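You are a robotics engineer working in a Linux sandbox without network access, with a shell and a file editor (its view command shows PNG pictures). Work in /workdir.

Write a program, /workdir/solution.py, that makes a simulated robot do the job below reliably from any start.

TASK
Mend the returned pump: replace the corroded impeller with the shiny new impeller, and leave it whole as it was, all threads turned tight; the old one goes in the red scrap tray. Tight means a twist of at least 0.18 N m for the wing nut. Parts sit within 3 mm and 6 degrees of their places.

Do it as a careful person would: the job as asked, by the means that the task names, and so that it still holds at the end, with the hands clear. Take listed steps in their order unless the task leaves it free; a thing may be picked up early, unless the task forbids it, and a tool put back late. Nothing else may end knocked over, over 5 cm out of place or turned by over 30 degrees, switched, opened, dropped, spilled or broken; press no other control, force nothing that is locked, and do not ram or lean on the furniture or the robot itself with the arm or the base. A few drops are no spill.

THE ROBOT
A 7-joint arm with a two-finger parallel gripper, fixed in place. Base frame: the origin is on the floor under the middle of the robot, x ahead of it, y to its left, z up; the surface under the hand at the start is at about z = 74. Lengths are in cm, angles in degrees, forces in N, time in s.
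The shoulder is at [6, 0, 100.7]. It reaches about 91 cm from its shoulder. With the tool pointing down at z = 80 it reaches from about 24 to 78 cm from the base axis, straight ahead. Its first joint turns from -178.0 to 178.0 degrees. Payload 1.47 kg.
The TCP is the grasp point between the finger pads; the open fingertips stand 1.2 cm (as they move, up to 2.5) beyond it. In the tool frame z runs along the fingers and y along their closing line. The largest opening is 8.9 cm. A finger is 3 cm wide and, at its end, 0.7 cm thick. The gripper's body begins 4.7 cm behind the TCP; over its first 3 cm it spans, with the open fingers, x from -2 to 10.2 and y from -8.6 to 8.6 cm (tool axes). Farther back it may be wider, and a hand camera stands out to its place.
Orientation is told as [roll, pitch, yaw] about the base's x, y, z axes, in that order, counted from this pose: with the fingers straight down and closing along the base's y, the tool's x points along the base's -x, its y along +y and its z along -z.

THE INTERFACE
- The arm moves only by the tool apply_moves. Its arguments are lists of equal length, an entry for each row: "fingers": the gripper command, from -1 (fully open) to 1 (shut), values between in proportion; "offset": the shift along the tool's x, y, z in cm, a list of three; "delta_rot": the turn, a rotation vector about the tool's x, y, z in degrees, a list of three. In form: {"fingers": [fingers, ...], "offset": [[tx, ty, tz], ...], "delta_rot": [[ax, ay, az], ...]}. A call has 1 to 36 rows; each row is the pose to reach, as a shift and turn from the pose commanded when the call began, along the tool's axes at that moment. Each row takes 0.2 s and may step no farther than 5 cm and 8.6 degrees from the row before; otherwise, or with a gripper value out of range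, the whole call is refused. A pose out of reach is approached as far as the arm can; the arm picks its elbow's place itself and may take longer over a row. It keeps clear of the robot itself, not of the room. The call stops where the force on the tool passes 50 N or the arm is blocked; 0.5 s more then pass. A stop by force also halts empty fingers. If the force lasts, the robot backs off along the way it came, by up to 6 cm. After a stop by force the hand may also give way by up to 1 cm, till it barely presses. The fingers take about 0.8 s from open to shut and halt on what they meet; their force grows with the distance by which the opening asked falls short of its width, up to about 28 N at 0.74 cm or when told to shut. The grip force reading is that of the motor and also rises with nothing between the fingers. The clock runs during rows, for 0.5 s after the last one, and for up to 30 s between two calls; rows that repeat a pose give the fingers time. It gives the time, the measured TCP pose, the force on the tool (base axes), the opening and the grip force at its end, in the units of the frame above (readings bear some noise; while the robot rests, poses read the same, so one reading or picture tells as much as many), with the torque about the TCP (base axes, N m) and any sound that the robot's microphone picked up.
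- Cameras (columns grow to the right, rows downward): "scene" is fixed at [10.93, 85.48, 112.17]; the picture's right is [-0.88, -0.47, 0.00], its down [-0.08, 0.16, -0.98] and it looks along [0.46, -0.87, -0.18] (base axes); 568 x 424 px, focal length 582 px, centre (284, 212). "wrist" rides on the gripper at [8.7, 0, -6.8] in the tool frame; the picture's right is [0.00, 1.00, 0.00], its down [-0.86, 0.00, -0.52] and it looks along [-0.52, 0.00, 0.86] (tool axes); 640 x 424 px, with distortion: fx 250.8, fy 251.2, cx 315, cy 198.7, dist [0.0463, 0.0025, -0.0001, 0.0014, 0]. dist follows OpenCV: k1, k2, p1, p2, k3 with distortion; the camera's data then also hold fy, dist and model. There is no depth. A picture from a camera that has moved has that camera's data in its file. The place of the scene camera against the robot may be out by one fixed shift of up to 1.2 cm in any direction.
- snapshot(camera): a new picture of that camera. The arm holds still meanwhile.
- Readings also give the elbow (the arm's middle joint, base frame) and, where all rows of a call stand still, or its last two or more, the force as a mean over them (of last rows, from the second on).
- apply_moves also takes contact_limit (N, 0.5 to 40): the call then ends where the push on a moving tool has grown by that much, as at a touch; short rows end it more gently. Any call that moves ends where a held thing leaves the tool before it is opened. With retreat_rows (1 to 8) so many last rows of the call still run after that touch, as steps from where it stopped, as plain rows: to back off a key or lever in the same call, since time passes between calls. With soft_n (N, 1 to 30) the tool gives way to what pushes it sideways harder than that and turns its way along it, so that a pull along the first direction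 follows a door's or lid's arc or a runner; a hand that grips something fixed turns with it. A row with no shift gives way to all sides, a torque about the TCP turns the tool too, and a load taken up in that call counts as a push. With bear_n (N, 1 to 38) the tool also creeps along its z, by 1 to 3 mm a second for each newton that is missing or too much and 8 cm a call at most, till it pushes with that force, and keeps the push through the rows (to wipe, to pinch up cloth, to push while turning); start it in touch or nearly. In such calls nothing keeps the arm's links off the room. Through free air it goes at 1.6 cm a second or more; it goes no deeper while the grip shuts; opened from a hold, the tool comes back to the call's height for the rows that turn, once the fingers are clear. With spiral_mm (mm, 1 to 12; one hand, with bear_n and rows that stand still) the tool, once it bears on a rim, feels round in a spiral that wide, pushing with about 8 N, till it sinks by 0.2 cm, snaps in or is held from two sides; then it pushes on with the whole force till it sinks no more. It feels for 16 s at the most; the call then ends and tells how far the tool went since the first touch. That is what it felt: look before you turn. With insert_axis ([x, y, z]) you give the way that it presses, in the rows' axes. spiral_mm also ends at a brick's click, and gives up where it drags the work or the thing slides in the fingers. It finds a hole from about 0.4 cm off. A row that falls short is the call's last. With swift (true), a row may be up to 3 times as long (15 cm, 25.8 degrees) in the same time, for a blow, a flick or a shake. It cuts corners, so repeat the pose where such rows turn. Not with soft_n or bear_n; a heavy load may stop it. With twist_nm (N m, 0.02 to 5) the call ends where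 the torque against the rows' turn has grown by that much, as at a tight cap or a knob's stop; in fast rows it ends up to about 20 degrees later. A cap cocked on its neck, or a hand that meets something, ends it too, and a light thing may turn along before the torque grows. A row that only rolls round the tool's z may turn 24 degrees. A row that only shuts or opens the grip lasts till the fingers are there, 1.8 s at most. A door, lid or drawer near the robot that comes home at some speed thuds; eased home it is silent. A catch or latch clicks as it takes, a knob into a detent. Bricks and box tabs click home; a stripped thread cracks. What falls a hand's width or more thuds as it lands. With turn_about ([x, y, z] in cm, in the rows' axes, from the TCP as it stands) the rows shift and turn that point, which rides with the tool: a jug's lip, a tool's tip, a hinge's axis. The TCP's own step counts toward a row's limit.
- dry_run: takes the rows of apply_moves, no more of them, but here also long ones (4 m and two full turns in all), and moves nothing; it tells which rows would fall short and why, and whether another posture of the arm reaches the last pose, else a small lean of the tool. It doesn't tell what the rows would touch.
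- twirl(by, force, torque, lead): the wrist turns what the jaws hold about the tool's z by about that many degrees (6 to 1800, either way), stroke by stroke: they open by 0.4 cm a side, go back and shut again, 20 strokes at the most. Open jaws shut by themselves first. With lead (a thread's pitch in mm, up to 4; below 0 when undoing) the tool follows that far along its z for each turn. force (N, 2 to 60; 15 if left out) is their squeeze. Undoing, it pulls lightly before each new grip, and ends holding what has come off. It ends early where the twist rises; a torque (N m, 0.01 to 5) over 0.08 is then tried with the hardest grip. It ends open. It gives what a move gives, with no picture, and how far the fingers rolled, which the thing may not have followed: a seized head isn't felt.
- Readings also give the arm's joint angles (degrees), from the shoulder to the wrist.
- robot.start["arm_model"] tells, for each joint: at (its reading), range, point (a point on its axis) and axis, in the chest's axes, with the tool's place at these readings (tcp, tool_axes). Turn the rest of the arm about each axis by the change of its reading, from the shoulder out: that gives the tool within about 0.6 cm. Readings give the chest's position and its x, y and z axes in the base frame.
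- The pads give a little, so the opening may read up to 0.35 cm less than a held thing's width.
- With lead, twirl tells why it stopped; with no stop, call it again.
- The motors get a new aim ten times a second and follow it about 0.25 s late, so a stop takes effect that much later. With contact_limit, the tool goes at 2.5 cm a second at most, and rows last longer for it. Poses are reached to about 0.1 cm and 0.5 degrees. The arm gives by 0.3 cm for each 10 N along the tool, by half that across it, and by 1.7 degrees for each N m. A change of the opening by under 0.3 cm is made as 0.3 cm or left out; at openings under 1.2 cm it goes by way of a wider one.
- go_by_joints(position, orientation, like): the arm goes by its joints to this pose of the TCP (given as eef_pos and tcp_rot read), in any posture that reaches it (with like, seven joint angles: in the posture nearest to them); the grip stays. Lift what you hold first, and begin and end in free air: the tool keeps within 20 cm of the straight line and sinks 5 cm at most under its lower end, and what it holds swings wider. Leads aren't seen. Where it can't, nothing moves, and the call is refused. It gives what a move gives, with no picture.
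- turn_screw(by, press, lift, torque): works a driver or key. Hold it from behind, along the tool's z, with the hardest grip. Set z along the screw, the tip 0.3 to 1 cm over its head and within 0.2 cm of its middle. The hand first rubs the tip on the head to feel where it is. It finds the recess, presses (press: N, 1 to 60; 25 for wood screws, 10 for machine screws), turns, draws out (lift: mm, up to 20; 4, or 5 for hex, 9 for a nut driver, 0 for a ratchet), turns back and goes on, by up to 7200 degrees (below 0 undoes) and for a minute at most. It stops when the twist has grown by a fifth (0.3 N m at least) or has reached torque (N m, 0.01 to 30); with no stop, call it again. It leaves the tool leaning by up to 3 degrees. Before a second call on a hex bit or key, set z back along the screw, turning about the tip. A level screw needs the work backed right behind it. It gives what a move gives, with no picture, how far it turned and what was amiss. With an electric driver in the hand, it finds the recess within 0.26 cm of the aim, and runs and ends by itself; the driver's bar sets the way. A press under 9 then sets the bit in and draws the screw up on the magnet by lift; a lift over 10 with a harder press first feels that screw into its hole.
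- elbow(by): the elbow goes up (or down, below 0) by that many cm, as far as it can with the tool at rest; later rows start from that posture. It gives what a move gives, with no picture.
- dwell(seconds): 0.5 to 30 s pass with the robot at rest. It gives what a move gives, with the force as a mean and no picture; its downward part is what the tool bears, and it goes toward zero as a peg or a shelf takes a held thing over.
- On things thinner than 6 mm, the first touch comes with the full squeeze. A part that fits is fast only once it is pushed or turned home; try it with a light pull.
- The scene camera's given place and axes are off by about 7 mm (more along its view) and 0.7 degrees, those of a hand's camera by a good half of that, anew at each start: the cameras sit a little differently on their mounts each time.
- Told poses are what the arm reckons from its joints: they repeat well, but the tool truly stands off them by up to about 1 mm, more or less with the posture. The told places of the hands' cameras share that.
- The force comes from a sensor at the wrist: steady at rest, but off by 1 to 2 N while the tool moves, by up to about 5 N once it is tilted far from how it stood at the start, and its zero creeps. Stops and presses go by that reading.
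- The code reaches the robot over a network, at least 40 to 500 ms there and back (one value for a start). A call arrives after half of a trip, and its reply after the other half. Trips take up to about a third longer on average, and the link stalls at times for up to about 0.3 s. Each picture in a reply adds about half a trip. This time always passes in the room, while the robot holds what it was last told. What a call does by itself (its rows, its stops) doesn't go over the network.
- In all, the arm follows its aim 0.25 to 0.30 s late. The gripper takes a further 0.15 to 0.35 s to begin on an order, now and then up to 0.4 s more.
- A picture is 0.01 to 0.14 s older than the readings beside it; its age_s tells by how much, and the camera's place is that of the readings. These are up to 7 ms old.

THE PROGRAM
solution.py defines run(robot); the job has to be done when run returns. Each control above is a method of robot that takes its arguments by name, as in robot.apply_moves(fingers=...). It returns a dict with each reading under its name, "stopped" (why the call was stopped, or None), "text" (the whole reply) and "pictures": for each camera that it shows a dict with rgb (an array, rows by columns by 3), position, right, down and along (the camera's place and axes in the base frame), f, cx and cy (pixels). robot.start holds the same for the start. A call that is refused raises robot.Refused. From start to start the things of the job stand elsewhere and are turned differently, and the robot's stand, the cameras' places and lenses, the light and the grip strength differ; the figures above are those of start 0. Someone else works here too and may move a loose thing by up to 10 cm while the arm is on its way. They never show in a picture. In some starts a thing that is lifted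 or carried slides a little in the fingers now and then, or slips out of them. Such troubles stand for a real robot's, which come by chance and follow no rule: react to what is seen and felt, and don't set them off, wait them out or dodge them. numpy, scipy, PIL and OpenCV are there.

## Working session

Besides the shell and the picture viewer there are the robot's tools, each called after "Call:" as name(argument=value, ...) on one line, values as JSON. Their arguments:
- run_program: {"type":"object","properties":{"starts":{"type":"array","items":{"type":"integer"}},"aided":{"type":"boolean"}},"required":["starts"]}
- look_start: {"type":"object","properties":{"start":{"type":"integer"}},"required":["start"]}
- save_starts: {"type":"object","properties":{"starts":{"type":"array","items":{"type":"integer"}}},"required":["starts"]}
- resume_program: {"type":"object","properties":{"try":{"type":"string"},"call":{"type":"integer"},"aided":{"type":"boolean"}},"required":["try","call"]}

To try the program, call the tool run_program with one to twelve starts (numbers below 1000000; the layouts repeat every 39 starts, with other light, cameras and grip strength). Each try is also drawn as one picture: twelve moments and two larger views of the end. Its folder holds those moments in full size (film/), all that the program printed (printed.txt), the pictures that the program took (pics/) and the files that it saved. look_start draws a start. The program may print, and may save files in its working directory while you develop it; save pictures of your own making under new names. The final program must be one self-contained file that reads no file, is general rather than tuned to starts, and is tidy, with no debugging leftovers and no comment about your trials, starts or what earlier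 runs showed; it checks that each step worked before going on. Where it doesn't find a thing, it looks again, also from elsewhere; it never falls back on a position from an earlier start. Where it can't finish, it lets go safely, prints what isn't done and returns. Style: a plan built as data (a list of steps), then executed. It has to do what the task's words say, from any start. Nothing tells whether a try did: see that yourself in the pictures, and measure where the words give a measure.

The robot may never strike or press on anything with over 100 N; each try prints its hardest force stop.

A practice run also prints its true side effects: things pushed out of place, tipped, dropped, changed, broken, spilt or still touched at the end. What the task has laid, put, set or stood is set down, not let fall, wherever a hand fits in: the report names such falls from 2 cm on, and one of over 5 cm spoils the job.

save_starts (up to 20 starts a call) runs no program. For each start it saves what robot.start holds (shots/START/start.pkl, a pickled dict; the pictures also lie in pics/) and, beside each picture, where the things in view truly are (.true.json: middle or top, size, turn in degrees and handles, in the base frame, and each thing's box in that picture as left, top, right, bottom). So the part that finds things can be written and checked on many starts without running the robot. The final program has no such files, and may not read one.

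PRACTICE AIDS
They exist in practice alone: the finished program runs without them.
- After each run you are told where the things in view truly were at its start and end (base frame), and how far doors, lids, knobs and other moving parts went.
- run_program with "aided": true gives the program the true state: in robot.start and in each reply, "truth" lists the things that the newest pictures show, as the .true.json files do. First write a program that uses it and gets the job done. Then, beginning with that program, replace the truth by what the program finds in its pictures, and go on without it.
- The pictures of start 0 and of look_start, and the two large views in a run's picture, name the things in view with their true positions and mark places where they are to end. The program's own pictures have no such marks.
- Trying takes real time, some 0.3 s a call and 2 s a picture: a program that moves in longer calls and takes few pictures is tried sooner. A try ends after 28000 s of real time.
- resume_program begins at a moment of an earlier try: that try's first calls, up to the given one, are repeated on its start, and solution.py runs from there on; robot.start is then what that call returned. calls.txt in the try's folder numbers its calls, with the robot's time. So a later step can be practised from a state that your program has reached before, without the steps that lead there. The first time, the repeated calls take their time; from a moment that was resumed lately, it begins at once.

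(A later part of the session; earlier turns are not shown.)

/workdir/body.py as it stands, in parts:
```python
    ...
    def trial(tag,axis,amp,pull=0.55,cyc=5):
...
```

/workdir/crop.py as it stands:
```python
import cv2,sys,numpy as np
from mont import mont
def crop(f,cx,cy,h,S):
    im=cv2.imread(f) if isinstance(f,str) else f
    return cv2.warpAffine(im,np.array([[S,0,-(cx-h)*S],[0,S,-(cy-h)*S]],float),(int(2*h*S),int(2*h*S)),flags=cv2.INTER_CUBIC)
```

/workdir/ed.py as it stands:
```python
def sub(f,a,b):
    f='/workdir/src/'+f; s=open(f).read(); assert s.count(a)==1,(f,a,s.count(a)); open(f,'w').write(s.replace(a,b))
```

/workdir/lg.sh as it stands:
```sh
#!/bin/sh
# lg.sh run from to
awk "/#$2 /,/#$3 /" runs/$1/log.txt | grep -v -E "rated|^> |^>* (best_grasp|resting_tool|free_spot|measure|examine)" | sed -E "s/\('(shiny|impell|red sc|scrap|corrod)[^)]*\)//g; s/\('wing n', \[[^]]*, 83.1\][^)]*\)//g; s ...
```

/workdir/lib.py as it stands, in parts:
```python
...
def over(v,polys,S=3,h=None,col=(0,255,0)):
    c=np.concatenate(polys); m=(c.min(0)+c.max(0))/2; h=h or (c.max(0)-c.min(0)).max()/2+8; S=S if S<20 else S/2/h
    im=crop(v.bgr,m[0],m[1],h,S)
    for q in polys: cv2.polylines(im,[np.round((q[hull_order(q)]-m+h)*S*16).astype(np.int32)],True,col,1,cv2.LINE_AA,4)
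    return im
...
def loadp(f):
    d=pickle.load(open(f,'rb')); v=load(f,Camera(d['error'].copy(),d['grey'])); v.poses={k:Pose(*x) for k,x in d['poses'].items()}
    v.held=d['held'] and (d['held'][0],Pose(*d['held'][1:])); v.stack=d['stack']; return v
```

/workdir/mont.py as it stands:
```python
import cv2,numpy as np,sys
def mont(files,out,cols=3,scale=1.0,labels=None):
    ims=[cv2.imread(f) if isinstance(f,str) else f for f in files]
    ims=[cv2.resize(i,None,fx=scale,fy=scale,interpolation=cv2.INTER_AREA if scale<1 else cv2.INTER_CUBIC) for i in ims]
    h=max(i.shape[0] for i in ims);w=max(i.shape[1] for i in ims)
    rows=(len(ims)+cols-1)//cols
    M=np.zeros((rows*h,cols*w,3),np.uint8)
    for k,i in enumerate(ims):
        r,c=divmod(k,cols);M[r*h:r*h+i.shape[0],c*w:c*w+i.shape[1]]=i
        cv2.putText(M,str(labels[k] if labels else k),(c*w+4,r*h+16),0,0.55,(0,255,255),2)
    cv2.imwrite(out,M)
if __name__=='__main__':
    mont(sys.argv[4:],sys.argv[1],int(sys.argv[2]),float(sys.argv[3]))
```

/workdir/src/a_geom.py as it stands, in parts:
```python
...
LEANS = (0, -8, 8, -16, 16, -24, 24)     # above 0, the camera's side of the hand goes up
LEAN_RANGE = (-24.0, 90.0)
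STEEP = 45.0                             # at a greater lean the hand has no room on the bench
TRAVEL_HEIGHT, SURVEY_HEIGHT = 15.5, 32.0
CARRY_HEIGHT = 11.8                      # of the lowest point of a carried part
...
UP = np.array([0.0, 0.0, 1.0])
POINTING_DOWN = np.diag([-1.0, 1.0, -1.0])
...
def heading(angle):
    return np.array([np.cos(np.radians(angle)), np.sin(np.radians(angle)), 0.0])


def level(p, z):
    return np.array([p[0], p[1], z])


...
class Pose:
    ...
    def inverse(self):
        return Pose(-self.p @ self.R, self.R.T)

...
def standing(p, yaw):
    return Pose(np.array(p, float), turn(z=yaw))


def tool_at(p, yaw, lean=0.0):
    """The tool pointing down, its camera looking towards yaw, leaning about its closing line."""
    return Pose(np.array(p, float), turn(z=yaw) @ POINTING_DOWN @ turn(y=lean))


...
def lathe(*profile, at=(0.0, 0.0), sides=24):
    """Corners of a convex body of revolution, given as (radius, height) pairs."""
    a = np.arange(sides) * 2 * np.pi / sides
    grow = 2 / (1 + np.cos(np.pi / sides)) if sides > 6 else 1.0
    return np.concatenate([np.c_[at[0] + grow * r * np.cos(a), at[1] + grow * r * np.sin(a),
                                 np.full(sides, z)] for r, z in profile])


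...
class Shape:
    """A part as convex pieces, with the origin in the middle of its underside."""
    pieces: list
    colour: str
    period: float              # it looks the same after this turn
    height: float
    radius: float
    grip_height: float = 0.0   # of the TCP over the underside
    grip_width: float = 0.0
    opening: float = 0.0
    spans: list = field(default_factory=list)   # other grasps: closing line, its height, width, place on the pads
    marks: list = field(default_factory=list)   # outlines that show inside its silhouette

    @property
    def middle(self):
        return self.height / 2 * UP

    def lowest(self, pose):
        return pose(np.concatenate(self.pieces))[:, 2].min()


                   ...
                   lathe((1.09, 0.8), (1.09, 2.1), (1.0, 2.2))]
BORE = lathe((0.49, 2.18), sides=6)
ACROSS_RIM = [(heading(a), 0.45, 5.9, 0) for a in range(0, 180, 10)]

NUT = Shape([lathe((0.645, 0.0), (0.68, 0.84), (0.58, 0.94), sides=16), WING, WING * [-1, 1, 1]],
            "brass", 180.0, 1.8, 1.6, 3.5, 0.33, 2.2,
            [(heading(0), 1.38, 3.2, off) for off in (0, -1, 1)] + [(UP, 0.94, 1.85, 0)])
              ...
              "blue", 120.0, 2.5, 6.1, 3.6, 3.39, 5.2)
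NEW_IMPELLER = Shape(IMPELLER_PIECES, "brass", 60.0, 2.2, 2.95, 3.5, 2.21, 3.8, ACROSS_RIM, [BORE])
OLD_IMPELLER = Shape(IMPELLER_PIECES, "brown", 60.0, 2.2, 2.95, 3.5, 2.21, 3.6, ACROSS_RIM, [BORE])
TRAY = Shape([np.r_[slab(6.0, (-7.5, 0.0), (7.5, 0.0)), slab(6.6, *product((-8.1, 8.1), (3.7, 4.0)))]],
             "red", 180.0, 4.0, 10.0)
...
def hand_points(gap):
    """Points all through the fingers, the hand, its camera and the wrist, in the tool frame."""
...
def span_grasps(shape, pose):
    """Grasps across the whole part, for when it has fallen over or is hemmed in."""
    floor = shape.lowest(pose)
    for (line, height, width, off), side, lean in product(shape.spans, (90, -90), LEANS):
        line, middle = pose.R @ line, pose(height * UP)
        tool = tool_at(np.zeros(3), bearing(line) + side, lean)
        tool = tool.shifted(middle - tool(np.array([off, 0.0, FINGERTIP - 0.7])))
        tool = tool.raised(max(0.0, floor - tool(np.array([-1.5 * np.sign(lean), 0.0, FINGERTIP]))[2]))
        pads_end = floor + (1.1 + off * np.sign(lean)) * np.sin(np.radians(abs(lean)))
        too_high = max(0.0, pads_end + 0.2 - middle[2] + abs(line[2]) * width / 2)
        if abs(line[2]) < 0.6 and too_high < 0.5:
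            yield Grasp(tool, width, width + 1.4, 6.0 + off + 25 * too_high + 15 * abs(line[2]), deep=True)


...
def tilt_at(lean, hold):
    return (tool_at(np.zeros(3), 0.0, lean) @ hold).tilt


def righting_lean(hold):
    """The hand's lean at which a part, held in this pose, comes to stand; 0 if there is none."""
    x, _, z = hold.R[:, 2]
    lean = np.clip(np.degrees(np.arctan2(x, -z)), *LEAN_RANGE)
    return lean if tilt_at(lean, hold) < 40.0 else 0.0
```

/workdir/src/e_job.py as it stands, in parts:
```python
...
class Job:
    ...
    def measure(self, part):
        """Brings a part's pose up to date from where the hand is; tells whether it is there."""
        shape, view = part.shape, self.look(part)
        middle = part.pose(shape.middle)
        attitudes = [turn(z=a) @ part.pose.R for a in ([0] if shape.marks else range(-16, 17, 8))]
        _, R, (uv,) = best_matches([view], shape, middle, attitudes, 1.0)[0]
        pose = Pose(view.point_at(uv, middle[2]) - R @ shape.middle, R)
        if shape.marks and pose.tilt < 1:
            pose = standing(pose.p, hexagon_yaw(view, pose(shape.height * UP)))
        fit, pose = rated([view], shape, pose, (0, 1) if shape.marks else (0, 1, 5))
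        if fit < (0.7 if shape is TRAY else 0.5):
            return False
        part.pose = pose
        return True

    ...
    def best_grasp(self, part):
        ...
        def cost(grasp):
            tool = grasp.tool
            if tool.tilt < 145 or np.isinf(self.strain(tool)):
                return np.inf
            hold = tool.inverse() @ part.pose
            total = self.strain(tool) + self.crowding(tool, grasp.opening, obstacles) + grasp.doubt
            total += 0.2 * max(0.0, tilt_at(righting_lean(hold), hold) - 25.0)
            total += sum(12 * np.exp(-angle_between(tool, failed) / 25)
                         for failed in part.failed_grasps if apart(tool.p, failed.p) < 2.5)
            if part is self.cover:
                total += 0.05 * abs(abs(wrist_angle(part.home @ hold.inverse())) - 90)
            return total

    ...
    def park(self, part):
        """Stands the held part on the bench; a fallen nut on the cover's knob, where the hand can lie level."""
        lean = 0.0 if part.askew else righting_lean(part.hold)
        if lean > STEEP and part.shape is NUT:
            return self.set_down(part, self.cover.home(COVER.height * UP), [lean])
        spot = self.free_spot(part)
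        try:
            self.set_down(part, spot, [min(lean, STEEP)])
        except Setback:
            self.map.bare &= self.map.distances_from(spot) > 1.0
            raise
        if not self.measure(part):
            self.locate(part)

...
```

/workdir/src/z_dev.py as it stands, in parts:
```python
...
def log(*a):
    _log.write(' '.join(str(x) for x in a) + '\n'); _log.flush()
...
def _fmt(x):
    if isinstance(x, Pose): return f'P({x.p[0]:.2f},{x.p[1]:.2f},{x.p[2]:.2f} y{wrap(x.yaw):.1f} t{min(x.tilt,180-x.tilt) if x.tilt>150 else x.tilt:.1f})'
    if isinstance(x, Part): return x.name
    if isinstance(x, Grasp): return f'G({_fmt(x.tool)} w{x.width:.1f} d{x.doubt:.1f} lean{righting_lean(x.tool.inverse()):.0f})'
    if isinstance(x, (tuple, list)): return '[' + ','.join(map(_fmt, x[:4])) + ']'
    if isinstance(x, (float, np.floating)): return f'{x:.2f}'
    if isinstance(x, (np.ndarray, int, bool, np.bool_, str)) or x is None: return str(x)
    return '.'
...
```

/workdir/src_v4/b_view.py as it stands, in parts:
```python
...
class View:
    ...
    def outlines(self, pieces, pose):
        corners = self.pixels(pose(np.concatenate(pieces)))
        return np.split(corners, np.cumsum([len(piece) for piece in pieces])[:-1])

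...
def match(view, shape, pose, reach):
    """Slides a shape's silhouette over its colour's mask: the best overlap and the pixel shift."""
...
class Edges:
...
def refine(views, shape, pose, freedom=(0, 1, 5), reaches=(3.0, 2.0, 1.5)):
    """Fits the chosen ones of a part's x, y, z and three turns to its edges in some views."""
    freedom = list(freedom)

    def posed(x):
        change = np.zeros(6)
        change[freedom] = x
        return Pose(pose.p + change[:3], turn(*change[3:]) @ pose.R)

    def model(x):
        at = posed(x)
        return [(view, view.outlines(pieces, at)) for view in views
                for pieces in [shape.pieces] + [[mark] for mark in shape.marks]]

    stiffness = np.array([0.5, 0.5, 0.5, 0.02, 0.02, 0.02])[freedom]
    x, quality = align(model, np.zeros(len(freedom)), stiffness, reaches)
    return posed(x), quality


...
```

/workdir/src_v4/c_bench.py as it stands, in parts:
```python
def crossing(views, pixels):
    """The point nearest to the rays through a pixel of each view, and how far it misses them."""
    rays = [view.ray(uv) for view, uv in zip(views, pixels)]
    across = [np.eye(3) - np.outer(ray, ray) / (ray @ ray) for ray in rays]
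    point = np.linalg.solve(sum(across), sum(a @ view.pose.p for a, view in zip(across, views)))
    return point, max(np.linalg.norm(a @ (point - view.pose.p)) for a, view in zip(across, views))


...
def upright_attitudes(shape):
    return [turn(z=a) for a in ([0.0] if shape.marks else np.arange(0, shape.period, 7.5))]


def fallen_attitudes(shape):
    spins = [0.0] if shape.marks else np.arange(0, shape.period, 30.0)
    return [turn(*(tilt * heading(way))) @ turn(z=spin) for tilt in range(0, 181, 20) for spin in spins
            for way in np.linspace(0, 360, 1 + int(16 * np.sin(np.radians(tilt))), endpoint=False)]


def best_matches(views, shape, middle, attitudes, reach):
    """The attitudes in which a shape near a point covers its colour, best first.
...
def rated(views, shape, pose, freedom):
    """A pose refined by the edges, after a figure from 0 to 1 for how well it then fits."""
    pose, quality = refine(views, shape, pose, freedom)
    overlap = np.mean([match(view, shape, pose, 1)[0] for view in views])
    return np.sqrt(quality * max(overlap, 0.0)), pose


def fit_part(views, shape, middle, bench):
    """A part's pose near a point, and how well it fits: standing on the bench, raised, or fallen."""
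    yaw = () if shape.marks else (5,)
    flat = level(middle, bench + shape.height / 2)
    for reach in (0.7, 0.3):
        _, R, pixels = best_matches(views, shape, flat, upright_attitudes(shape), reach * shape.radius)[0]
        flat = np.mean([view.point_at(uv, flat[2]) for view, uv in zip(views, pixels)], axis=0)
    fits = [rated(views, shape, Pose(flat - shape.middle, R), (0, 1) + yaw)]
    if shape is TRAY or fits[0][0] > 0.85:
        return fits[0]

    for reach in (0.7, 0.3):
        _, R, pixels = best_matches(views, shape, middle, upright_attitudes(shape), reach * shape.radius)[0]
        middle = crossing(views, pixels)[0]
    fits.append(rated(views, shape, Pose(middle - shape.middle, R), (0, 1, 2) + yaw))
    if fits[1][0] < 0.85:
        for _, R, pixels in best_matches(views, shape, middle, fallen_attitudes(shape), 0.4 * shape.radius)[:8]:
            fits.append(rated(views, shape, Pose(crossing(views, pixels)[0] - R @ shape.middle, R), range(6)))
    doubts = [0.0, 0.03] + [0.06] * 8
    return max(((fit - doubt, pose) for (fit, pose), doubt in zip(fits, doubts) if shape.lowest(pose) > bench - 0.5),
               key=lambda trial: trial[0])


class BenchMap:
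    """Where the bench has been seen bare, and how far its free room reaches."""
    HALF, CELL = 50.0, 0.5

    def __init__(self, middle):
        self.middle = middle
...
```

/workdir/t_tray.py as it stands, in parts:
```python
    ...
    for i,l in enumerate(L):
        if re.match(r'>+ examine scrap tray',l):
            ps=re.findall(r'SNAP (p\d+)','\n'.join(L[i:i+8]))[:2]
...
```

Call:
run_program(starts=[63,64,65,66,67,68,69,70,71,72,73,74])

```text
start 63: the program ran to its end; ended at 1240 s after 666 calls; force stops 0; side effects: none; picture: runs/026_start63/film.png
truly, at the start (base frame, cm): shiny new impeller middle [53.5, 36.0, 75.1], turned 0.0 degrees; impeller cover middle [66.1, 15.0, 82.8], turned -90.0 degrees; wing nut middle [69.7, 10.4, 83.1], turned -90.0 degrees; wing nut middle [69.7, 19.6, 83.1], turned -90.0 degrees; wing nut middle [61.7, 15.0, 83.1], turned -90.0 degrees; scrap top [68.0, -9.0, 74.4], turned -87.0 degrees; red scrap tray middle [68.0, -9.0, 76.0], turned -87.0 degrees
truly, at the end (base frame, cm): impeller cover middle [66.1, 15.1, 82.8], turned -90.0 degrees; wing nut middle [69.7, 10.4, 83.1], turned -92.0 degrees; wing nut middle [69.6, 19.6, 83.1], turned 110.0 degrees; wing nut middle [61.7, 15.0, 83.1], turned -96.0 degrees; corroded impeller middle [67.1, -9.0, 75.5], turned -176.0 degrees; red scrap tray middle [68.0, -9.0, 76.0], turned -87.0 degrees
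The pump is mended.

start 64: the program ran to its end; ended at 1261 s after 680 calls; force stops 0; side effects: none; picture: runs/026_start64/film.png
truly, at the start (base frame, cm): shiny new impeller middle [80.2, 9.0, 75.1], turned 49.0 degrees; impeller cover middle [66.1, 0.0, 82.8], turned -90.0 degrees; wing nut middle [69.6, -4.6, 83.1], turned -90.0 degrees; wing nut middle [69.7, 4.6, 83.1], turned -90.0 degrees; wing nut middle [61.7, 0.0, 83.1], turned -90.0 degrees; scrap top [70.8, -14.1, 74.4], turned -180.0 degrees
truly, at the end (base frame, cm): impeller cover middle [66.2, 0.0, 82.8], turned -90.0 degrees; wing nut middle [69.6, -4.6, 83.1], turned 106.0 degrees; wing nut middle [69.7, 4.6, 83.1], turned -72.0 degrees; wing nut middle [61.7, 0.0, 83.1], turned 103.0 degrees; corroded impeller middle [69.8, -14.1, 75.5], turned -120.0 degrees; scrap top [70.8, -14.1, 74.4], turned -180.0 degrees; red scrap tray middle [70.8, -14.1, 76.0], turned -180.0 degrees
The pump is mended.

start 65: the program ran to its end; ended at 1276 s after 625 calls; force stops 0; side effects: none; picture: runs/026_start65/film.png
truly, at the start (base frame, cm): shiny new impeller middle [50.8, 12.7, 75.1], turned 103.0 degrees; impeller cover middle [66.2, 10.0, 82.8], turned -90.0 degrees; wing nut middle [69.7, 5.4, 83.1], turned -90.0 degrees; wing nut middle [69.7, 14.6, 83.1], turned -90.0 degrees; wing nut middle [61.7, 10.0, 83.1], turned -90.0 degrees; scrap top [68.0, -14.0, 74.4], turned -87.0 degrees
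truly, at the end (base frame, cm): impeller cover middle [66.1, 10.0, 82.8], turned -90.0 degrees; wing nut middle [69.7, 5.4, 83.1], turned 105.0 degrees; wing nut middle [69.7, 14.6, 83.1], turned 111.0 degrees; wing nut middle [61.7, 10.0, 83.1], turned -75.0 degrees; corroded impeller middle [67.0, -13.9, 75.5], turned -158.0 degrees; scrap top [68.0, -14.0, 74.4], turned -87.0 degrees; red scrap tray middle [68.0, -14.0, 76.0], turned -87.0 degrees; leaflet middle [93.8, -3.8, 87.3], turned -80.0 degrees
The pump is mended.

start 66: the program ran to its end; ended at 1275 s after 688 calls; force stops 0; side effects: none; picture: runs/026_start66/film.png
truly, at the start (base frame, cm): shiny new impeller middle [70.8, 35.1, 75.1], turned 18.0 degrees; impeller cover middle [66.2, 5.0, 82.8], turned -90.0 degrees; wing nut middle [69.7, 0.4, 83.1], turned -90.0 degrees; wing nut middle [69.7, 9.6, 83.1], turned -90.0 degrees; wing nut middle [61.7, 5.0, 83.1], turned -90.0 degrees; scrap top [68.0, -19.0, 74.4], turned -87.0 degrees; red scrap tray middle [68.0, -19.0, 76.0], turned -87.0 degrees
truly, at the end (base frame, cm): impeller cover middle [66.2, 5.0, 82.8], turned -90.0 degrees; wing nut middle [69.7, 0.4, 83.1], turned 104.0 degrees; wing nut middle [69.7, 9.6, 83.1], turned 113.0 degrees; wing nut middle [61.7, 5.0, 83.1], turned 102.0 degrees; corroded impeller middle [67.1, -18.8, 75.5], turned -154.0 degrees; scrap top [68.0, -19.0, 74.4], turned -87.0 degrees; red scrap tray middle [68.0, -19.0, 76.0], turned -87.0 degrees; leaflet middle [90.8, -17.8, 87.3], turned -93.0 degrees
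The pump is mended.

start 67: the program ran to its end; ended at 1336 s after 656 calls; force stops 0; side effects: none; picture: runs/026_start67/film.png
truly, at the start (base frame, cm): shiny new impeller middle [47.9, -4.3, 75.1], turned 85.0 degrees; impeller cover middle [66.2, 5.0, 82.8], turned -90.0 degrees; wing nut middle [69.7, 0.4, 83.1], turned -90.0 degrees; wing nut middle [69.7, 9.6, 83.1], turned -90.0 degrees; wing nut middle [61.7, 5.0, 83.1], turned -90.0 degrees; scrap top [68.0, -19.0, 74.4], turned -87.0 degrees
truly, at the end (base frame, cm): impeller cover middle [66.1, 5.0, 82.8], turned -90.0 degrees; wing nut middle [69.7, 0.4, 83.1], turned 98.0 degrees; wing nut middle [69.7, 9.6, 83.1], turned 107.0 degrees; wing nut middle [61.7, 5.0, 83.1], turned 101.0 degrees; corroded impeller middle [67.1, -18.8, 75.5], turned -155.0 degrees; scrap top [68.0, -19.0, 74.4], turned -87.0 degrees; red scrap tray middle [68.0, -19.0, 76.0], turned -87.0 degrees; leaflet middle [91.6, -5.2, 87.3], turned -98.0 degrees
The pump is mended.

start 68: the program ran to its end; ended at 1390 s after 676 calls; force stops 0; side effects: none; picture: runs/026_start68/film.png
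truly, at the start (base frame, cm): shiny new impeller middle [79.2, 25.8, 75.1], turned 30.0 degrees; impeller cover middle [66.2, 10.0, 82.8], turned -90.0 degrees; wing nut middle [69.7, 5.4, 83.1], turned -90.0 degrees; wing nut middle [69.7, 14.6, 83.1], turned -90.0 degrees; wing nut middle [61.7, 10.0, 83.1], turned -90.0 degrees; scrap top [68.0, -14.0, 74.4], turned -87.0 degrees
truly, at the end (base frame, cm): impeller cover middle [66.2, 10.0, 82.8], turned -90.0 degrees; wing nut middle [69.7, 5.4, 83.1], turned 109.0 degrees; wing nut middle [69.7, 14.6, 83.1], turned 109.0 degrees; wing nut middle [61.7, 10.0, 83.1], turned -75.0 degrees; corroded impeller middle [67.1, -13.8, 75.5], turned -98.0 degrees; red scrap tray middle [68.0, -14.0, 76.0], turned -87.0 degrees; leaflet middle [87.4, -8.0, 87.3], turned -94.0 degrees
The pump is mended.

start 69: the program ran to its end; ended at 1138 s after 648 calls; force stops 0; side effects: none; picture: runs/026_start69/film.png
truly, at the start (base frame, cm): shiny new impeller middle [74.8, 12.7, 75.1], turned -12.0 degrees; impeller cover middle [66.1, -5.0, 82.8], turned -90.0 degrees; wing nut middle [69.6, -9.6, 83.1], turned -90.0 degrees; wing nut middle [69.6, -0.4, 83.1], turned -90.0 degrees; wing nut middle [61.7, -5.0, 83.1], turned -90.0 degrees; scrap top [68.0, -29.0, 74.4], turned -87.0 degrees
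truly, at the end (base frame, cm): impeller cover middle [66.1, -5.1, 82.8], turned -90.0 degrees; wing nut middle [69.6, -9.6, 83.1], turned 93.0 degrees; wing nut middle [69.6, -0.4, 83.1], turned -72.0 degrees; wing nut middle [61.7, -5.0, 83.1], turned 92.0 degrees; corroded impeller middle [67.1, -28.7, 75.5], turned -145.0 degrees; red scrap tray middle [68.0, -29.0, 76.0], turned -87.0 degrees; leaflet middle [89.3, -21.9, 87.3], turned -83.0 degrees
The pump is mended.

start 70: the program ran to its end; ended at 1191 s after 640 calls; force stops 0; side effects: none; picture: runs/026_start70/film.png
truly, at the start (base frame, cm): shiny new impeller middle [63.2, 12.3, 75.1], turned -134.0 degrees; impeller cover middle [71.1, 0.0, 82.8], turned -90.0 degrees; wing nut middle [74.6, -4.6, 83.1], turned -90.0 degrees; wing nut middle [74.7, 4.6, 83.1], turned -90.0 degrees; wing nut middle [66.7, 0.0, 83.1], turned -90.0 degrees; scrap top [73.0, -24.0, 74.4], turned -87.0 degrees; red scrap tray middle [73.0, -24.0, 76.0], turned -87.0 degrees
truly, at the end (base frame, cm): impeller cover middle [71.2, 0.0, 82.8], turned -90.0 degrees; wing nut middle [74.6, -4.6, 83.1], turned 104.0 degrees; wing nut middle [74.7, 4.6, 83.1], turned -67.0 degrees; wing nut middle [66.7, 0.0, 83.1], turned 104.0 degrees; corroded impeller middle [72.1, -23.8, 75.5], turned 180.0 degrees; scrap top [73.0, -24.0, 74.4], turned -87.0 degrees; red scrap tray middle [73.0, -24.0, 76.0], turned -87.0 degrees; leaflet middle [93.0, -14.1, 87.3], turned -92.0 degrees
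The pump is mended.

start 71: the program ran to its end; ended at 1182 s after 657 calls; force stops 0; side effects: none; picture: runs/026_start71/film.png
truly, at the start (base frame, cm): shiny new impeller middle [59.3, 18.4, 75.1], turned 133.0 degrees; impeller cover middle [66.1, -5.0, 82.8], turned -90.0 degrees; wing nut middle [69.6, -9.6, 83.1], turned -90.0 degrees; wing nut middle [69.6, -0.4, 83.1], turned -90.0 degrees; wing nut middle [61.7, -5.0, 83.1], turned -90.0 degrees; scrap top [68.0, -29.0, 74.4], turned -87.0 degrees
truly, at the end (base frame, cm): impeller cover middle [66.2, -5.0, 82.8], turned -90.0 degrees; wing nut middle [69.6, -9.6, 83.1], turned 105.0 degrees; wing nut middle [69.6, -0.4, 83.1], turned -72.0 degrees; wing nut middle [61.7, -5.0, 83.1], turned 99.0 degrees; corroded impeller middle [67.1, -28.6, 75.5], turned -146.0 degrees; scrap top [68.0, -29.0, 74.4], turned -87.0 degrees; red scrap tray middle [68.0, -29.0, 76.0], turned -87.0 degrees
The pump is mended.

start 72: the program ran to its end; ended at 1198 s after 654 calls; force stops 0; side effects: none; picture: runs/026_start72/film.png
truly, at the start (base frame, cm): shiny new impeller middle [53.3, -15.3, 75.1], turned 155.0 degrees; impeller cover middle [61.1, -5.0, 82.8], turned -90.0 degrees; wing nut middle [64.7, -9.6, 83.1], turned -90.0 degrees; wing nut middle [64.7, -0.4, 83.1], turned -90.0 degrees; wing nut middle [56.7, -5.0, 83.1], turned -90.0 degrees; scrap top [63.0, -29.0, 74.4], turned -87.0 degrees
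truly, at the end (base frame, cm): impeller cover middle [61.1, -5.1, 82.8], turned -90.0 degrees; wing nut middle [64.7, -9.6, 83.1], turned 104.0 degrees; wing nut middle [64.6, -0.4, 83.1], turned -69.0 degrees; wing nut middle [56.7, -5.0, 83.1], turned 101.0 degrees; corroded impeller middle [62.2, -28.6, 75.5], turned -145.0 degrees; scrap top [63.0, -29.0, 74.4], turned -87.0 degrees; red scrap tray middle [63.0, -29.0, 76.0], turned -87.0 degrees; leaflet middle [85.5, -25.4, 87.3], turned -92.0 degrees
The pump is mended.

start 73: the program ran to its end; ended at 1347 s after 698 calls; force stops 0; side effects: none; picture: runs/026_start73/film.png
truly, at the start (base frame, cm): shiny new impeller middle [69.9, 18.0, 75.1], turned 130.0 degrees; impeller cover middle [61.1, 0.0, 82.8], turned -90.0 degrees; wing nut middle [64.6, -4.6, 83.1], turned -90.0 degrees; wing nut middle [64.7, 4.6, 83.1], turned -90.0 degrees; wing nut middle [56.7, 0.0, 83.1], turned -90.0 degrees; scrap top [63.0, -24.0, 74.4], turned -87.0 degrees; red scrap tray middle [63.0, -24.0, 76.0], turned -87.0 degrees
truly, at the end (base frame, cm): impeller cover middle [61.1, 0.0, 82.8], turned -90.0 degrees; wing nut middle [64.6, -4.6, 83.1], turned 106.0 degrees; wing nut middle [64.7, 4.6, 83.1], turned -72.0 degrees; wing nut middle [56.7, 0.0, 83.1], turned 104.0 degrees; corroded impeller middle [61.9, -23.7, 75.5], turned -145.0 degrees; red scrap tray middle [63.0, -24.0, 76.0], turned -87.0 degrees; leaflet middle [88.4, -11.2, 87.3], turned -100.0 degrees
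The pump is mended.

start 74: the program ran to its end; ended at 1107 s after 572 calls; force stops 0; side effects: none; picture: runs/026_start74/film.png
truly, at the start (base frame, cm): shiny new impeller middle [53.3, 21.1, 75.1], turned 46.0 degrees; impeller cover middle [66.1, 5.0, 82.8], turned -90.0 degrees; wing nut middle [69.7, 0.4, 83.1], turned -90.0 degrees; wing nut middle [69.7, 9.6, 83.1], turned -90.0 degrees; wing nut middle [61.7, 5.0, 83.1], turned -90.0 degrees; scrap top [68.0, -19.0, 74.4], turned -87.0 degrees; red scrap tray middle [68.0, -19.0, 76.0], turned -87.0 degrees
truly, at the end (base frame, cm): shiny new impeller middle [63.7, 20.6, 75.1], turned -59.0 degrees; impeller cover middle [45.6, 0.6, 75.3], turned -95.0 degrees; wing nut middle [55.4, -8.0, 74.9], turned 75.0 degrees; wing nut middle [67.5, 25.0, 74.9], turned 5.0 degrees; wing nut middle [50.9, 12.0, 74.9], turned 105.0 degrees; corroded impeller middle [66.9, -18.8, 75.5], turned -170.0 degrees; scrap top [68.0, -19.0, 74.4], turned -87.0 degrees; leaflet middle [88.8, -5.6, 87.3], turned -86.0 degrees; red scrap tray middle [68.0, -19.0, 76.0], turned -87.0 degrees
Stopped at 'fit the new impeller': the fingers missed the new impeller.
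Not done: fit the new impeller; put the cover back; screw on wing nut 1; screw on wing nut 2; screw on wing nut 3; take the hand clear.
```

```bash
cd /workdir; python3 dig.py 026 40 | grep -v " spiral$" | cut -c1-150
```

```text
026_start63 The pump is mended.
026_start64 The pump is mended.
026_start65 The pump is mended.
026_start66 The pump is mended.
026_start67 The pump is mended.
026_start68 The pump is mended.
     [carry wing nut 1 . .] LEFT #113 t 222.7 [63.67, 27.01, 89.48] thud
     [carry wing nut 1 . .] #113 !!! set_down Setback('a part slipped out of the fingers')
     [carry wing nut 1 . .] #419 <<< measure False P(57.70,24.6
     [carry wing nut 1 . .] #419 !! pick_up Setback('the wing nut 1 is not where it was seen')
026_start69 The pump is mended.
026_start70 The pump is mended.
026_start71 The pump is mended.
026_start72 The pump is mended.
026_start73 The pump is mended.
     [carry wing nut 1 . .] #444 !! screw_on Setback('the wing nut 1 did not go onto its stud')
026_start74 Stopped at 'fit the new impeller': the fingers missed the ne
     [carry new impeller . .] LEFT #345 t 695.7 [53.12, 20.94, 89.43]
     [carry new impeller . .] #345 !!! offer Setback('a part slipped out of the fingers')
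     [carry new impeller . .] LEFT #363 t 727.4 [65.26, 6.96, 89.54] thud
     [carry new impeller . .] #363 !!! offer Setback('a part slipped out of the fingers')
     [carry new impeller . .] #383 !!! close_on Setback('the fingers missed the new impeller')
     [carry new impeller . .] #400 !!! close_on Setback('the fingers missed the new impeller')
     [carry new impeller . .] #418 !!! close_on Setback('the fingers missed the new impeller')
     [carry new impeller . .] #434 !!! close_on Setback('the fingers missed the new impeller')
     [carry new impeller . .] #451 !!! close_on Setback('the fingers missed the new impeller')
     [carry new impeller . .] #468 !!! close_on Setback('the fingers missed the new impeller')
     [carry new impeller . .] #484 !!! close_on Setback('the fingers missed the new impeller')
     [carry new impeller . .] #500 !!! close_on Setback('the fingers missed the new impeller')
     [carry new impeller . .] #516 !!! close_on Setback('the fingers missed the new impeller')
     [carry new impeller . .] #532 !!! close_on Setback('the fingers missed the new impeller')
     [carry new impeller . .] #549 !!! close_on Setback('the fingers missed the new impeller')
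     [carry new impeller . .] #567 !!! close_on Setback('the fingers missed the new impeller')
```

```bash
cd /workdir && awk '/^> carry new impeller/{f=1} f' runs/026_start74/log.txt | grep -v "^    #" | grep -v "rated\|hexagon" | cut -c1-140 | head -70
```

```text
> carry new impeller . .
>> locate new impeller
>>> examine new impeller [53.18 21.01 73.98]
<<<< fit_part [0.98,P(53.17,21.01,73.98 y0.0 t0.0)]
<<< examine True P(53.17,21.01,73.98 y0.0 t0.0)
>> pick_up new impeller
>>> best_grasp new impeller
<<< best_grasp G(P(53.17,21.01,77.48 y105.0 t0.0) w2.2 d0.0 lean0) P(53.17,21.01,73.98 y0.0 t0.0)
>>> measure new impeller
<<< measure True P(53.20,21.02,73.98 y-12.7 t0.0)
>>> close_on new impeller 2.21
>>> lift new impeller
>> fit_impeller new impeller
>>> offer new impeller 1.70
!!! offer Setback('a part slipped out of the fingers')
!! fit_impeller Setback('a part slipped out of the fingers')
>> recover new impeller
>>> let_go new impeller
>> locate new impeller
>>> examine new impeller [53.1  21.01 85.9 ]
<<<< fit_part [0.98,P(53.61,21.14,73.98 y0.0 t0.0)]
<<< examine True P(53.61,21.14,73.98 y0.0 t0.0)
>> pick_up new impeller
>>> best_grasp new impeller
<<< best_grasp G(P(53.61,21.14,77.48 y-60.0 t0.0) w2.2 d0.0 lean0) P(53.61,21.14,73.98 y0.0 t0.0)
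>>> measure new impeller
<<< measure True P(53.62,21.10,73.98 y-16.3 t0.0)
>>> close_on new impeller 2.21
>>> lift new impeller
>> fit_impeller new impeller
>>> offer new impeller 1.70
!!! offer Setback('a part slipped out of the fingers')
!! fit_impeller Setback('a part slipped out of the fingers')
>> recover new impeller
>>> let_go new impeller
>> locate new impeller
>>> examine new impeller [65.26  6.95 86.05]
<<< examine False P(65.26,6.95,86.05 y-28.5 t0.2)
>>> examine new impeller [62.95 20.61 74.98]
<<<< fit_part [0.87,P(63.51,20.52,75.41 y0.0 t0.0)]
<<< examine True P(63.51,20.52,75.41 y0.0 t0.0)
>> pick_up new impeller
>>> best_grasp new impeller
<<< best_grasp G(P(63.26,20.28,79.09 y-135.0 t8.0) w2.2 d0.0 lean8) P(63.51,20.52,75.41 y0.0 t0.0)
>>> measure new impeller
<<< measure True P(63.50,20.52,75.41 y-1.4 t0.0)
>>> close_on new impeller 2.21
!!! close_on Setback('the fingers missed the new impeller')
!! pick_up Setback('the fingers missed the new impeller')
>> recover new impeller
>>> let_go new impeller
>> locate new impeller
>>> examine new impeller [63.5  20.53 75.42]
<<<< fit_part [0.86,P(63.51,20.52,75.41 y0.0 t0.0)]
<<< examine True P(63.51,20.52,75.41 y0.0 t0.0)
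>> pick_up new impeller
>>> best_grasp new impeller
<<< best_grasp G(P(63.26,20.28,79.09 y45.0 t8.0) w2.2 d0.0 lean-8) P(63.51,20.52,75.41 y0.0 t0.0)
>>> measure new impeller
<<< measure True P(63.53,20.53,75.41 y-2.9 t0.0)
>>> close_on new impeller 2.21
!!! close_on Setback('the fingers missed the new impeller')
!! pick_up Setback('the fingers missed the new impeller')
>> recover new impeller
>>> let_go new impeller
>> locate new impeller
>>> examine new impeller [63.53 20.52 75.41]
<<<< fit_part [0.87,P(63.51,20.53,75.44 y0.0 t0.0)]
<<< examine True P(63.51,20.53,75.44 y0.0 t0.0)
>> pick_up new impeller
```

```bash
cd /workdir && ./lg.sh 026_start74 360 384 170; grep SNAP runs/026_start74/log.txt | sed -n '34,42p' | cut -c1-70; cat > t_ud.py <<'E'
from lib import *
import re
L=open('runs/026_start74/log.txt').read()
ps=[m.group(2) for m in re.finditer(r'#(\d+) SNAP (p\d+)',L) if 364<int(m.group(1))<384]
print(ps)
ims=[]
for p in ps[-3:]:
    v=loadp(f'runs/026_start74/{p}.pkl')
    P=standing([63.51,20.52,75.41],0.)
    o=v.outlines(NEW_IMPELLER.pieces,P); c=np.concatenate(o); m=(c.min(0)+c.max(0))/2; h=(c.max(0)-c.min(0)).max()/2+10
    ims+= [crop(v.bgr,m[0],m[1],h,400/2/h)]
for p in ps[-3:]:
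    v=loadp(f'runs/026_start74/{p}.pkl')
    o=v.outlines(NEW_IMPELLER.pieces,P); c=np.concatenate(o); h=(c.max(0)-c.min(0)).max()/2+10
    ims+= [over(v,o,400,h)]
mont(ims,'v/ud.png',3)
E
python3 t_ud.py
```

```text
 #360 apply 1 [53.61, 21.13, 77.49] [0.2, -0.1, -61.2] F [-0.3, -0.1, 0.1] T 0.0 E 124 gap 2.21 27.8 J [0, 28, 25, 116, -19, 38, -81] 
>>> lift new impeller
 #361 apply 4 [53.61, 21.09, 79.02] [0.1, 0.0, -61.1] F [-0.5, 0.0, -1.8] T 0.0 E 124 gap 2.21 28.6 J [-1, 26, 26, 116, -18, 40, -82] 
>> fit_impeller new impeller
>>> offer new impeller 1.70
 #362 apply 4 [53.62, 21.12, 89.5] [0.0, 0.0, -61.2] F [-0.1, -0.1, -2.0] T 0.0 E 127 gap 2.21 28.1 J [-4, 16, 30, 111, -10, 54, -87] 
 #363 apply 8 [65.26, 6.96, 89.54] [0.0, 0.1, -73.4] F [-0.3, 0.0, -0.2] T -0.01 E 123 gap 0.0 22.7 J [-11, 29, 22, 90, -12, 61, -92] STOP row 7: the held thing left the 
!!! offer Setback('a part slipped out of the fingers')
!! fit_impeller Setback('a part slipped out of the fingers')
>> recover new impeller
>>> let_go new impeller
 #364 apply 1 [65.24, 6.95, 89.59] [0.0, 0.0, -73.4] F [-0.3, 0.1, -0.4] T -0.01 E 123 gap 3.8 0.1 J [-11, 29, 22, 90, -12, 61, -92] 
 #365 apply 3 [65.27, 6.99, 93.55] [0.0, 0.0, -73.4] F [-0.3, -0.2, -0.4] T 0.0 E 124 gap 3.8 0.1 J [-11, 27, 22, 87, -11, 67, -93] 
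>> locate new impeller
 #366 apply 3 [65.55, 4.52, 89.56] [-0.1, 0.0, -84.0] F [-0.3, 0.2, 0.0] T -0.01 E 123 gap 3.8 0.0 J [-11, 29, 19, 90, -10, 61, -84] 
 #367 SNAP p034
 #368 apply 24 [65.0, 9.4, 89.56] [0.2, 0.0, 96.1] F [-0.3, -0.1, -0.5] T 0.0 E 124 gap 3.8 0.0 J [16, 28, -9, 90, 4, 61, 89] 
 #369 SNAP p035
<<< examine False P(65.26,6.95,86.05 y-28.5 t0.2)
 #370 apply 7 [65.63, 2.84, 106.01] [-0.1, 0.0, 96.1] F [-0.6, 0.2, -0.3] T -0.01 E 124 gap 3.8 0.0 J [10, 26, -11, 67, 4, 87, 83] 
 #371 SNAP p036
 #372 apply 10 [62.2, 23.02, 89.53] [0.1, -0.3, 108.1] F [-0.4, -0.2, -0.2] T 0.0 E 123 gap 3.8 0.0 J [25, 30, -3, 87, 2, 62, 92] 
 #373 SNAP p037
 #374 apply 24 [63.71, 18.31, 89.61] [0.0, -0.1, -71.9] F [-0.3, 0.1, -0.4] T 0.0 E 123 gap 3.8 0.0 J [-1, 31, 24, 88, -14, 63, -81] 
 #375 SNAP p038
<<<< fit_part [0.87,P(63.51,20.52,75.41 y0.0 t0.0)]
<<< examine True P(63.51,20.52,75.41 y0.0 t0.0)
>> pick_up new impeller
<<< best_grasp G(P(63.26,20.28,79.09 y-135.0 t8.0) w2.2 d0.0 lean8) P(63.51,20.52,75.41 y0.0 t0.0)
 #376 apply 1 [63.71, 18.31, 89.6] [0.0, -0.1, -72.0] F [-0.3, 0.0, -0.4] T 0.0 E 123 gap 3.8 0.0 J [-1, 31, 24, 88, -14, 63, -81] 
 #377 apply 9 [63.31, 20.29, 89.53] [-0.1, 0.0, -134.9] F [-0.4, 0.0, -0.5] T 0.0 E 123 gap 3.8 0.1 J [8, 31, 14, 87, -8, 62, -20] 
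 #378 apply 2 [63.32, 20.3, 89.67] [0.0, 7.9, -134.8] F [-0.3, 0.1, -0.6] T -0.01 E 124 gap 3.8 0.1 J [4, 25, 16, 97, -4, 50, -23] 
 #379 apply 15 {cl: 5} [63.27, 20.25, 83.09] [-0.1, 7.9, -134.8] F [-0.4, 0.1, -0.5] T -0.01 E 123 gap 3.8 0.1 J [5, 31, 14, 100, -5, 42, -23] 
 #380 SNAP p039
<<<< hexagon_yaw -1.37
<<< measure True P(63.50,20.52,75.41 y-1.4 t0.0)
 #381 apply 5 {cl: 5} [63.05, 20.01, 81.34] [-0.1, 7.9, -136.5] F [-0.3, -0.2, -0.3] T 0.0 E 122 gap 3.8 0.1 J [5, 32, 14, 102, -6, 39, -21] 
 #382 apply 6 {cl: 5} [63.24, 20.26, 79.05] [-0.1, 7.9, -136.5] F [-0.6, -0.2, -0.3] T 0.0 E 121 gap 3.8 0.0 J [6, 35, 13, 101, -7, 36, -21] 
>>> close_on new impeller 2.21
 #383 apply 1 [63.24, 20.27, 79.06] [-0.1, 7.9, -136.5] F [-0.6, -0.1, -0.4] T -0.01 E 121 gap 0.0 22.5 J [6, 35, 13, 101, -7, 36, -21] 
!!! close_on Setback('the fingers missed the new impeller')
!! pick_up Setback('the fingers missed the new impeller')
>> recover new impeller
>>> let_go new impeller
 #384 apply 1 [63.24, 20.26, 79.06] [-0.1, 7.9, -136.5] F [-0.6, -0.1, -0.4] T -0.01 E 121 gap 3.8 0.0 J [6, 35, 13, 101, -7, 36, -21] 
    #357 SNAP p033
    #367 SNAP p034
    #369 SNAP p035
    #371 SNAP p036
    #373 SNAP p037
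    #375 SNAP p038
    #380 SNAP p039
    #389 SNAP p040
    #391 SNAP p041
['p034', 'p035', 'p036', 'p037', 'p038', 'p039']
```

View /workdir/v/ud.png

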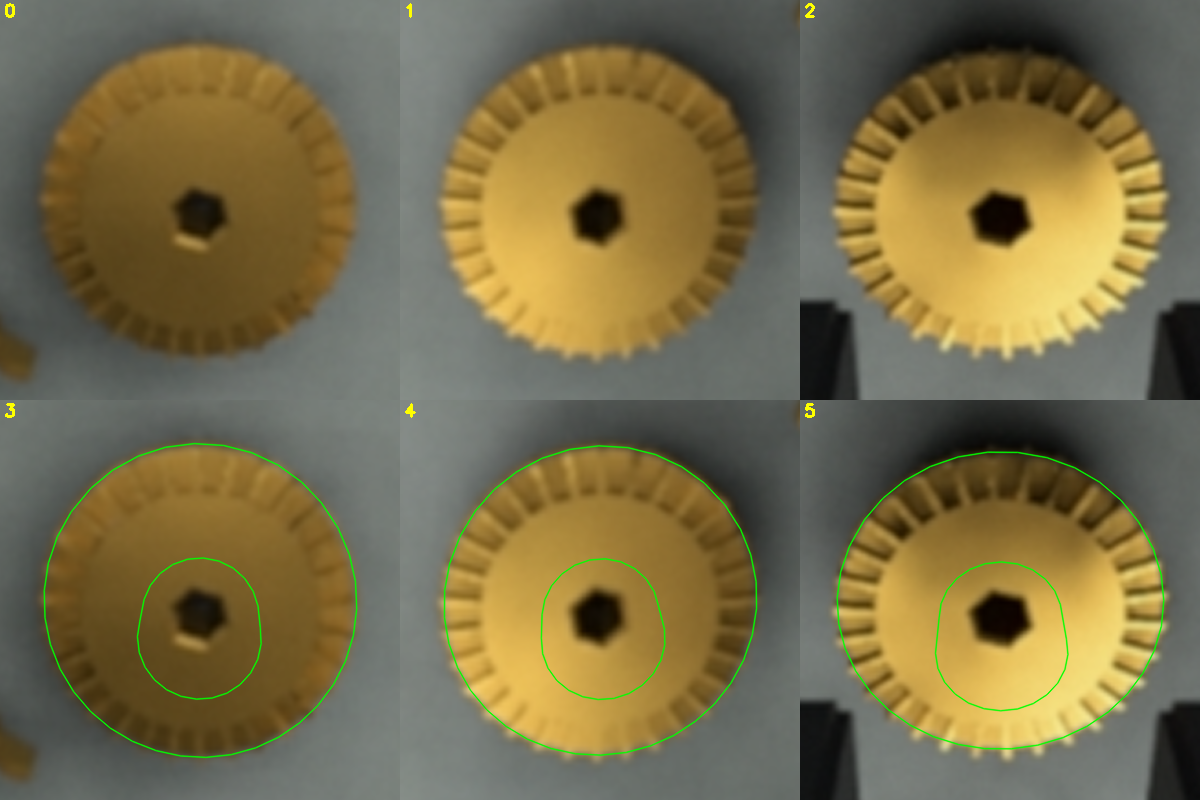

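```bash
cd /workdir && rm -rf src_v4 && cp -r src src_v4 && python3 - <<'E'
from ed import sub
sub('a_geom.py','''STEEP = 45.0                             # at a greater lean the hand has no room on the bench
''','''STEEP = 45.0                             # at a greater lean the fingertips cannot reach the bench
FLIPPING_LEAN = -34.0                    # for taking a part that lies upside down
''')
sub('a_geom.py','''    marks: list = field(default_factory=list)   # outlines that show inside its silhouette
''','''    bore: list = field(default_factory=list)    # its outlines on the top and on the underside
    tipping: float = 40.0      # let go at a smaller tilt, it comes to stand
''')
sub('a_geom.py','''BORE = lathe((0.49, 2.18), sides=6)
ACROSS_RIM = [(heading(a), 0.45, 5.9, 0) for a in range(0, 180, 10)]
''','''BORE = [lathe((0.49, z), sides=6) for z in (2.18, 0.0)]
ACROSS_RIM = [(heading(a), 0.45, 5.9, -0.6) for a in range(0, 180, 10)]
''')
sub('a_geom.py','3.8, ACROSS_RIM, [BORE])','3.8, ACROSS_RIM, BORE, 78.0)')
sub('a_geom.py','3.6, ACROSS_RIM, [BORE])','3.6, ACROSS_RIM, BORE, 78.0)')
sub('a_geom.py','''    floor = shape.lowest(pose)
    for (line, height, width, off), side, lean in product(shape.spans, (90, -90), LEANS):
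''','''    floor = shape.lowest(pose)
    leans = LEANS + (FLIPPING_LEAN,) if pose.tilt > 150 else LEANS
    for (line, height, width, off), side, lean in product(shape.spans, (90, -90), leans):
''')
sub('a_geom.py','''def righting_lean(hold):
    """The hand's lean at which a part, held in this pose, comes to stand; 0 if there is none."""
    x, _, z = hold.R[:, 2]
    lean = np.clip(np.degrees(np.arctan2(x, -z)), *LEAN_RANGE)
    return lean if tilt_at(lean, hold) < 40.0 else 0.0
''','''def hand_clearance(shape, hold, lean):
    """How high the leaning hand stays over the level on which the held part touches down."""
    tool = tool_at(np.zeros(3), 0.0, lean)
    return tool(hand_points(0.0))[:, 2].min() - shape.lowest(tool @ hold)


def righting_lean(shape, hold):
    """The hand's lean at which a part, held in this pose, comes to stand; 0 if there is none."""
    x, _, z = hold.R[:, 2]
    lean = np.clip(np.degrees(np.arctan2(x, -z)), *LEAN_RANGE)
    while shape is not NUT and lean > STEEP and hand_clearance(shape, hold, lean) < 0.5:
        lean -= 2.0
    return lean if tilt_at(lean, hold) < shape.tipping else 0.0
''')
sub('b_view.py','''        at = posed(x)
        return [(view, view.outlines(pieces, at)) for view in views
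                for pieces in [shape.pieces] + [[mark] for mark in shape.marks]]
''','''        at = posed(x)
        return [(view, view.outlines(pieces, at)) for view in views for pieces in outlined]
''')
sub('b_view.py','''    freedom = list(freedom)

''','''    freedom = list(freedom)
    outlined = [shape.pieces, [shape.bore[int(pose.tilt > 90)]]] if shape.bore else [shape.pieces]

''')
sub('c_bench.py','''    fits = [rated(views, shape, Pose(flat - shape.middle, R), (0, 1) + yaw)]
    if shape is TRAY or fits[0][0] > 0.85:
        return fits[0]

    for reach in (0.7, 0.3):
        _, R, pixels = best_matches(views, shape, middle, upright_attitudes(shape), reach * shape.radius)[0]
        middle = crossing(views, pixels)[0]
    fits.append(rated(views, shape, Pose(middle - shape.middle, R), (0, 1, 2) + yaw))
    if fits[1][0] < 0.85:
        for _, R, pixels in best_matches(views, shape, middle, fallen_attitudes(shape), 0.4 * shape.radius)[:8]:
            fits.append(rated(views, shape, Pose(crossing(views, pixels)[0] - R @ shape.middle, R), range(6)))
    doubts = [0.0, 0.03] + [0.06] * 8
    return max(((fit - doubt, pose) for (fit, pose), doubt in zip(fits, doubts) if shape.lowest(pose) > bench - 0.5),
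               key=lambda trial: trial[0])
''','''    fits = [rated(views, shape, Pose(flat - shape.middle, R), (0, 1) + yaw)]
    if shape is TRAY or fits[0][0] > 0.85:
        return fits[0]

    def consider(pose, freedom, doubt):
        fit, pose = rated(views, shape, pose, freedom)
        if shape.lowest(pose) > bench - 0.5:
            fits.append((fit - doubt, pose))
        return pose

    for reach in (0.7, 0.3):
        _, R, pixels = best_matches(views, shape, middle, upright_attitudes(shape), reach * shape.radius)[0]
        middle = crossing(views, pixels)[0]
    raised = consider(Pose(middle - shape.middle, R), (0, 1, 2) + yaw, 0.03)
    if shape.bore:
        consider(Pose(level(raised.p, bench + shape.height), POINTING_DOWN), (0, 1), 0.0)
    if max(fit for fit, _ in fits) < (0.9 if shape.bore else 0.82):
        for _, R, pixels in best_matches(views, shape, middle, fallen_attitudes(shape), 0.4 * shape.radius)[:8]:
            consider(Pose(crossing(views, pixels)[0] - R @ shape.middle, R), range(6), 0.06)
    return max(fits, key=lambda trial: trial[0])
''')
sub('c_bench.py','"""A part\'s pose near a point, and how well it fits: standing on the bench, raised, or fallen."""','"""How well a part fits near a point, and its pose: on the bench, raised, upside down or fallen."""')
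sub('e_job.py','''            total += 0.2 * max(0.0, tilt_at(righting_lean(hold), hold) - 25.0)
''','''            if part is not self.old:
                total += 0.2 * max(0.0, tilt_at(righting_lean(part.shape, hold), hold) - 25.0)
''')
sub('e_job.py','righting_lean(part.hold)','righting_lean(part.shape, part.hold)')
sub('e_job.py','[min(lean, STEEP)]','[lean]')
sub('z_dev.py'," lean{righting_lean(x.tool.inverse()):.0f})"," lean{righting_lean(NUT, x.tool.inverse()):.0f})")
E
sed -i 's/shape\.marks/shape.bore/g' src/*.py; grep -n "marks" src/*.py; ./build.sh dev; cat > t_ud2.py <<'E'
from lib import *
import re
def pairs(run,name):
    L=open(run+'/log.txt').read().split('\n')
    for i,l in enumerate(L):
        if re.match(r'>+ examine '+name,l):
            j=next(j for j in range(i,len(L)) if re.match(r'<+ examine|!',L[j]))
            ps=re.findall(r'SNAP (p\d+)','\n'.join(L[i:j]))
            m=re.search(r'examine True P\(([-\d.]+),([-\d.]+),([-\d.]+)',L[j])
            if m and len(ps)==2: yield ps,np.array([float(x) for x in m.groups()])
for ps,p in list(pairs('runs/026_start74','new impeller'))[:7]:
    vs=[loadp(f'runs/026_start74/{x}.pkl') for x in ps]; t=time.time()
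    f,P=fit_part(vs,NEW_IMPELLER,p+0.5*UP,vs[0].d['bench']); print(ps,round(f,2),P.p,round(P.tilt),round(time.time()-t,1))
for run in sorted(glob.glob('runs/026_start*'))[:11]:
    for name,S in (('corroded',OLD_IMPELLER),):
        for ps,p in pairs(run,name):
            vs=[loadp(f'{run}/{x}.pkl') for x in ps]; t=time.time()
            f,P=fit_part(vs,S,p+0.5*UP,vs[0].d['bench']); print(run[-7:],round(f,2),P.p,round(P.tilt),round(time.time()-t,1))
pose=Pose(np.array([63.5,20.5,76.2]),POINTING_DOWN)
for g in list(span_grasps(NEW_IMPELLER,pose))[:8]:
    h=g.tool.inverse()@pose; l=righting_lean(NEW_IMPELLER,h); print(round(180-g.tool.tilt),round(g.doubt,1),h(0.45*UP),l,round(tilt_at(l,h)),round(g.tool(hand_points(7.3))[:,2].min()-74,2), round(g.tool(np.array([10.4,0,-4.7]))[2]-74,2))
E
python3 t_ud2.py
```

```text
1570 solution.py
['p016', 'p017'] 0.97 [53.18 21.01 73.98] 0 0.0
['p028', 'p029'] 0.98 [53.17 21.01 73.98] 0 0.0
['p031', 'p032'] 0.98 [53.61 21.14 73.98] 0 0.0
['p037', 'p038'] 0.94 [63.5  20.51 76.18] 180 0.1
['p040', 'p041'] 0.94 [63.51 20.51 76.18] 180 0.1
['p043', 'p044'] 0.92 [63.5  20.5  76.18] 180 0.1
['p046', 'p047'] 0.93 [63.5  20.51 76.18] 180 0.1
start63 0.8 [67.11 -9.19 74.36] 0 1.2
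start64 0.84 [ 69.81 -13.98  74.22] 0 1.3
start65 0.82 [ 66.83 -13.88  74.25] 0 1.2
start66 0.81 [ 67.18 -18.89  74.38] 0 1.2
start67 0.81 [ 67.11 -18.76  74.37] 0 1.1
start68 0.78 [ 67.19 -13.65  74.38] 0 1.1
start69 0.83 [ 67.05 -28.83  74.4 ] 0 1.2
start70 0.79 [ 72.22 -23.98  74.38] 0 1.2
start71 0.82 [ 67.18 -28.48  74.46] 0 1.2
start72 0.82 [ 62.33 -28.56  74.3 ] 0 1.1
start73 0.83 [ 61.86 -23.55  74.39] 0 1.2
0 5.4 [-0.6  0.   1.8] 0.0 180 1.05 8.25
8 5.4 [-0.6  0.   1.8] 0.0 172 0.76 6.66
8 5.4 [-0.6  0.   1.8] 0.0 172 0.93 9.72
16 5.4 [-0.6  0.   1.8] 0.0 164 0.5 4.97
16 5.4 [-0.6  0.   1.8] 0.0 164 0.83 11.03
24 5.4 [-0.6  0.   1.8] 0.0 156 0.26 3.21
24 5.4 [-0.6  0.   1.8] 0.0 156 0.74 12.16
34 5.4 [-0.6  0.   1.8] 72.0 74 0.0 0.99
```

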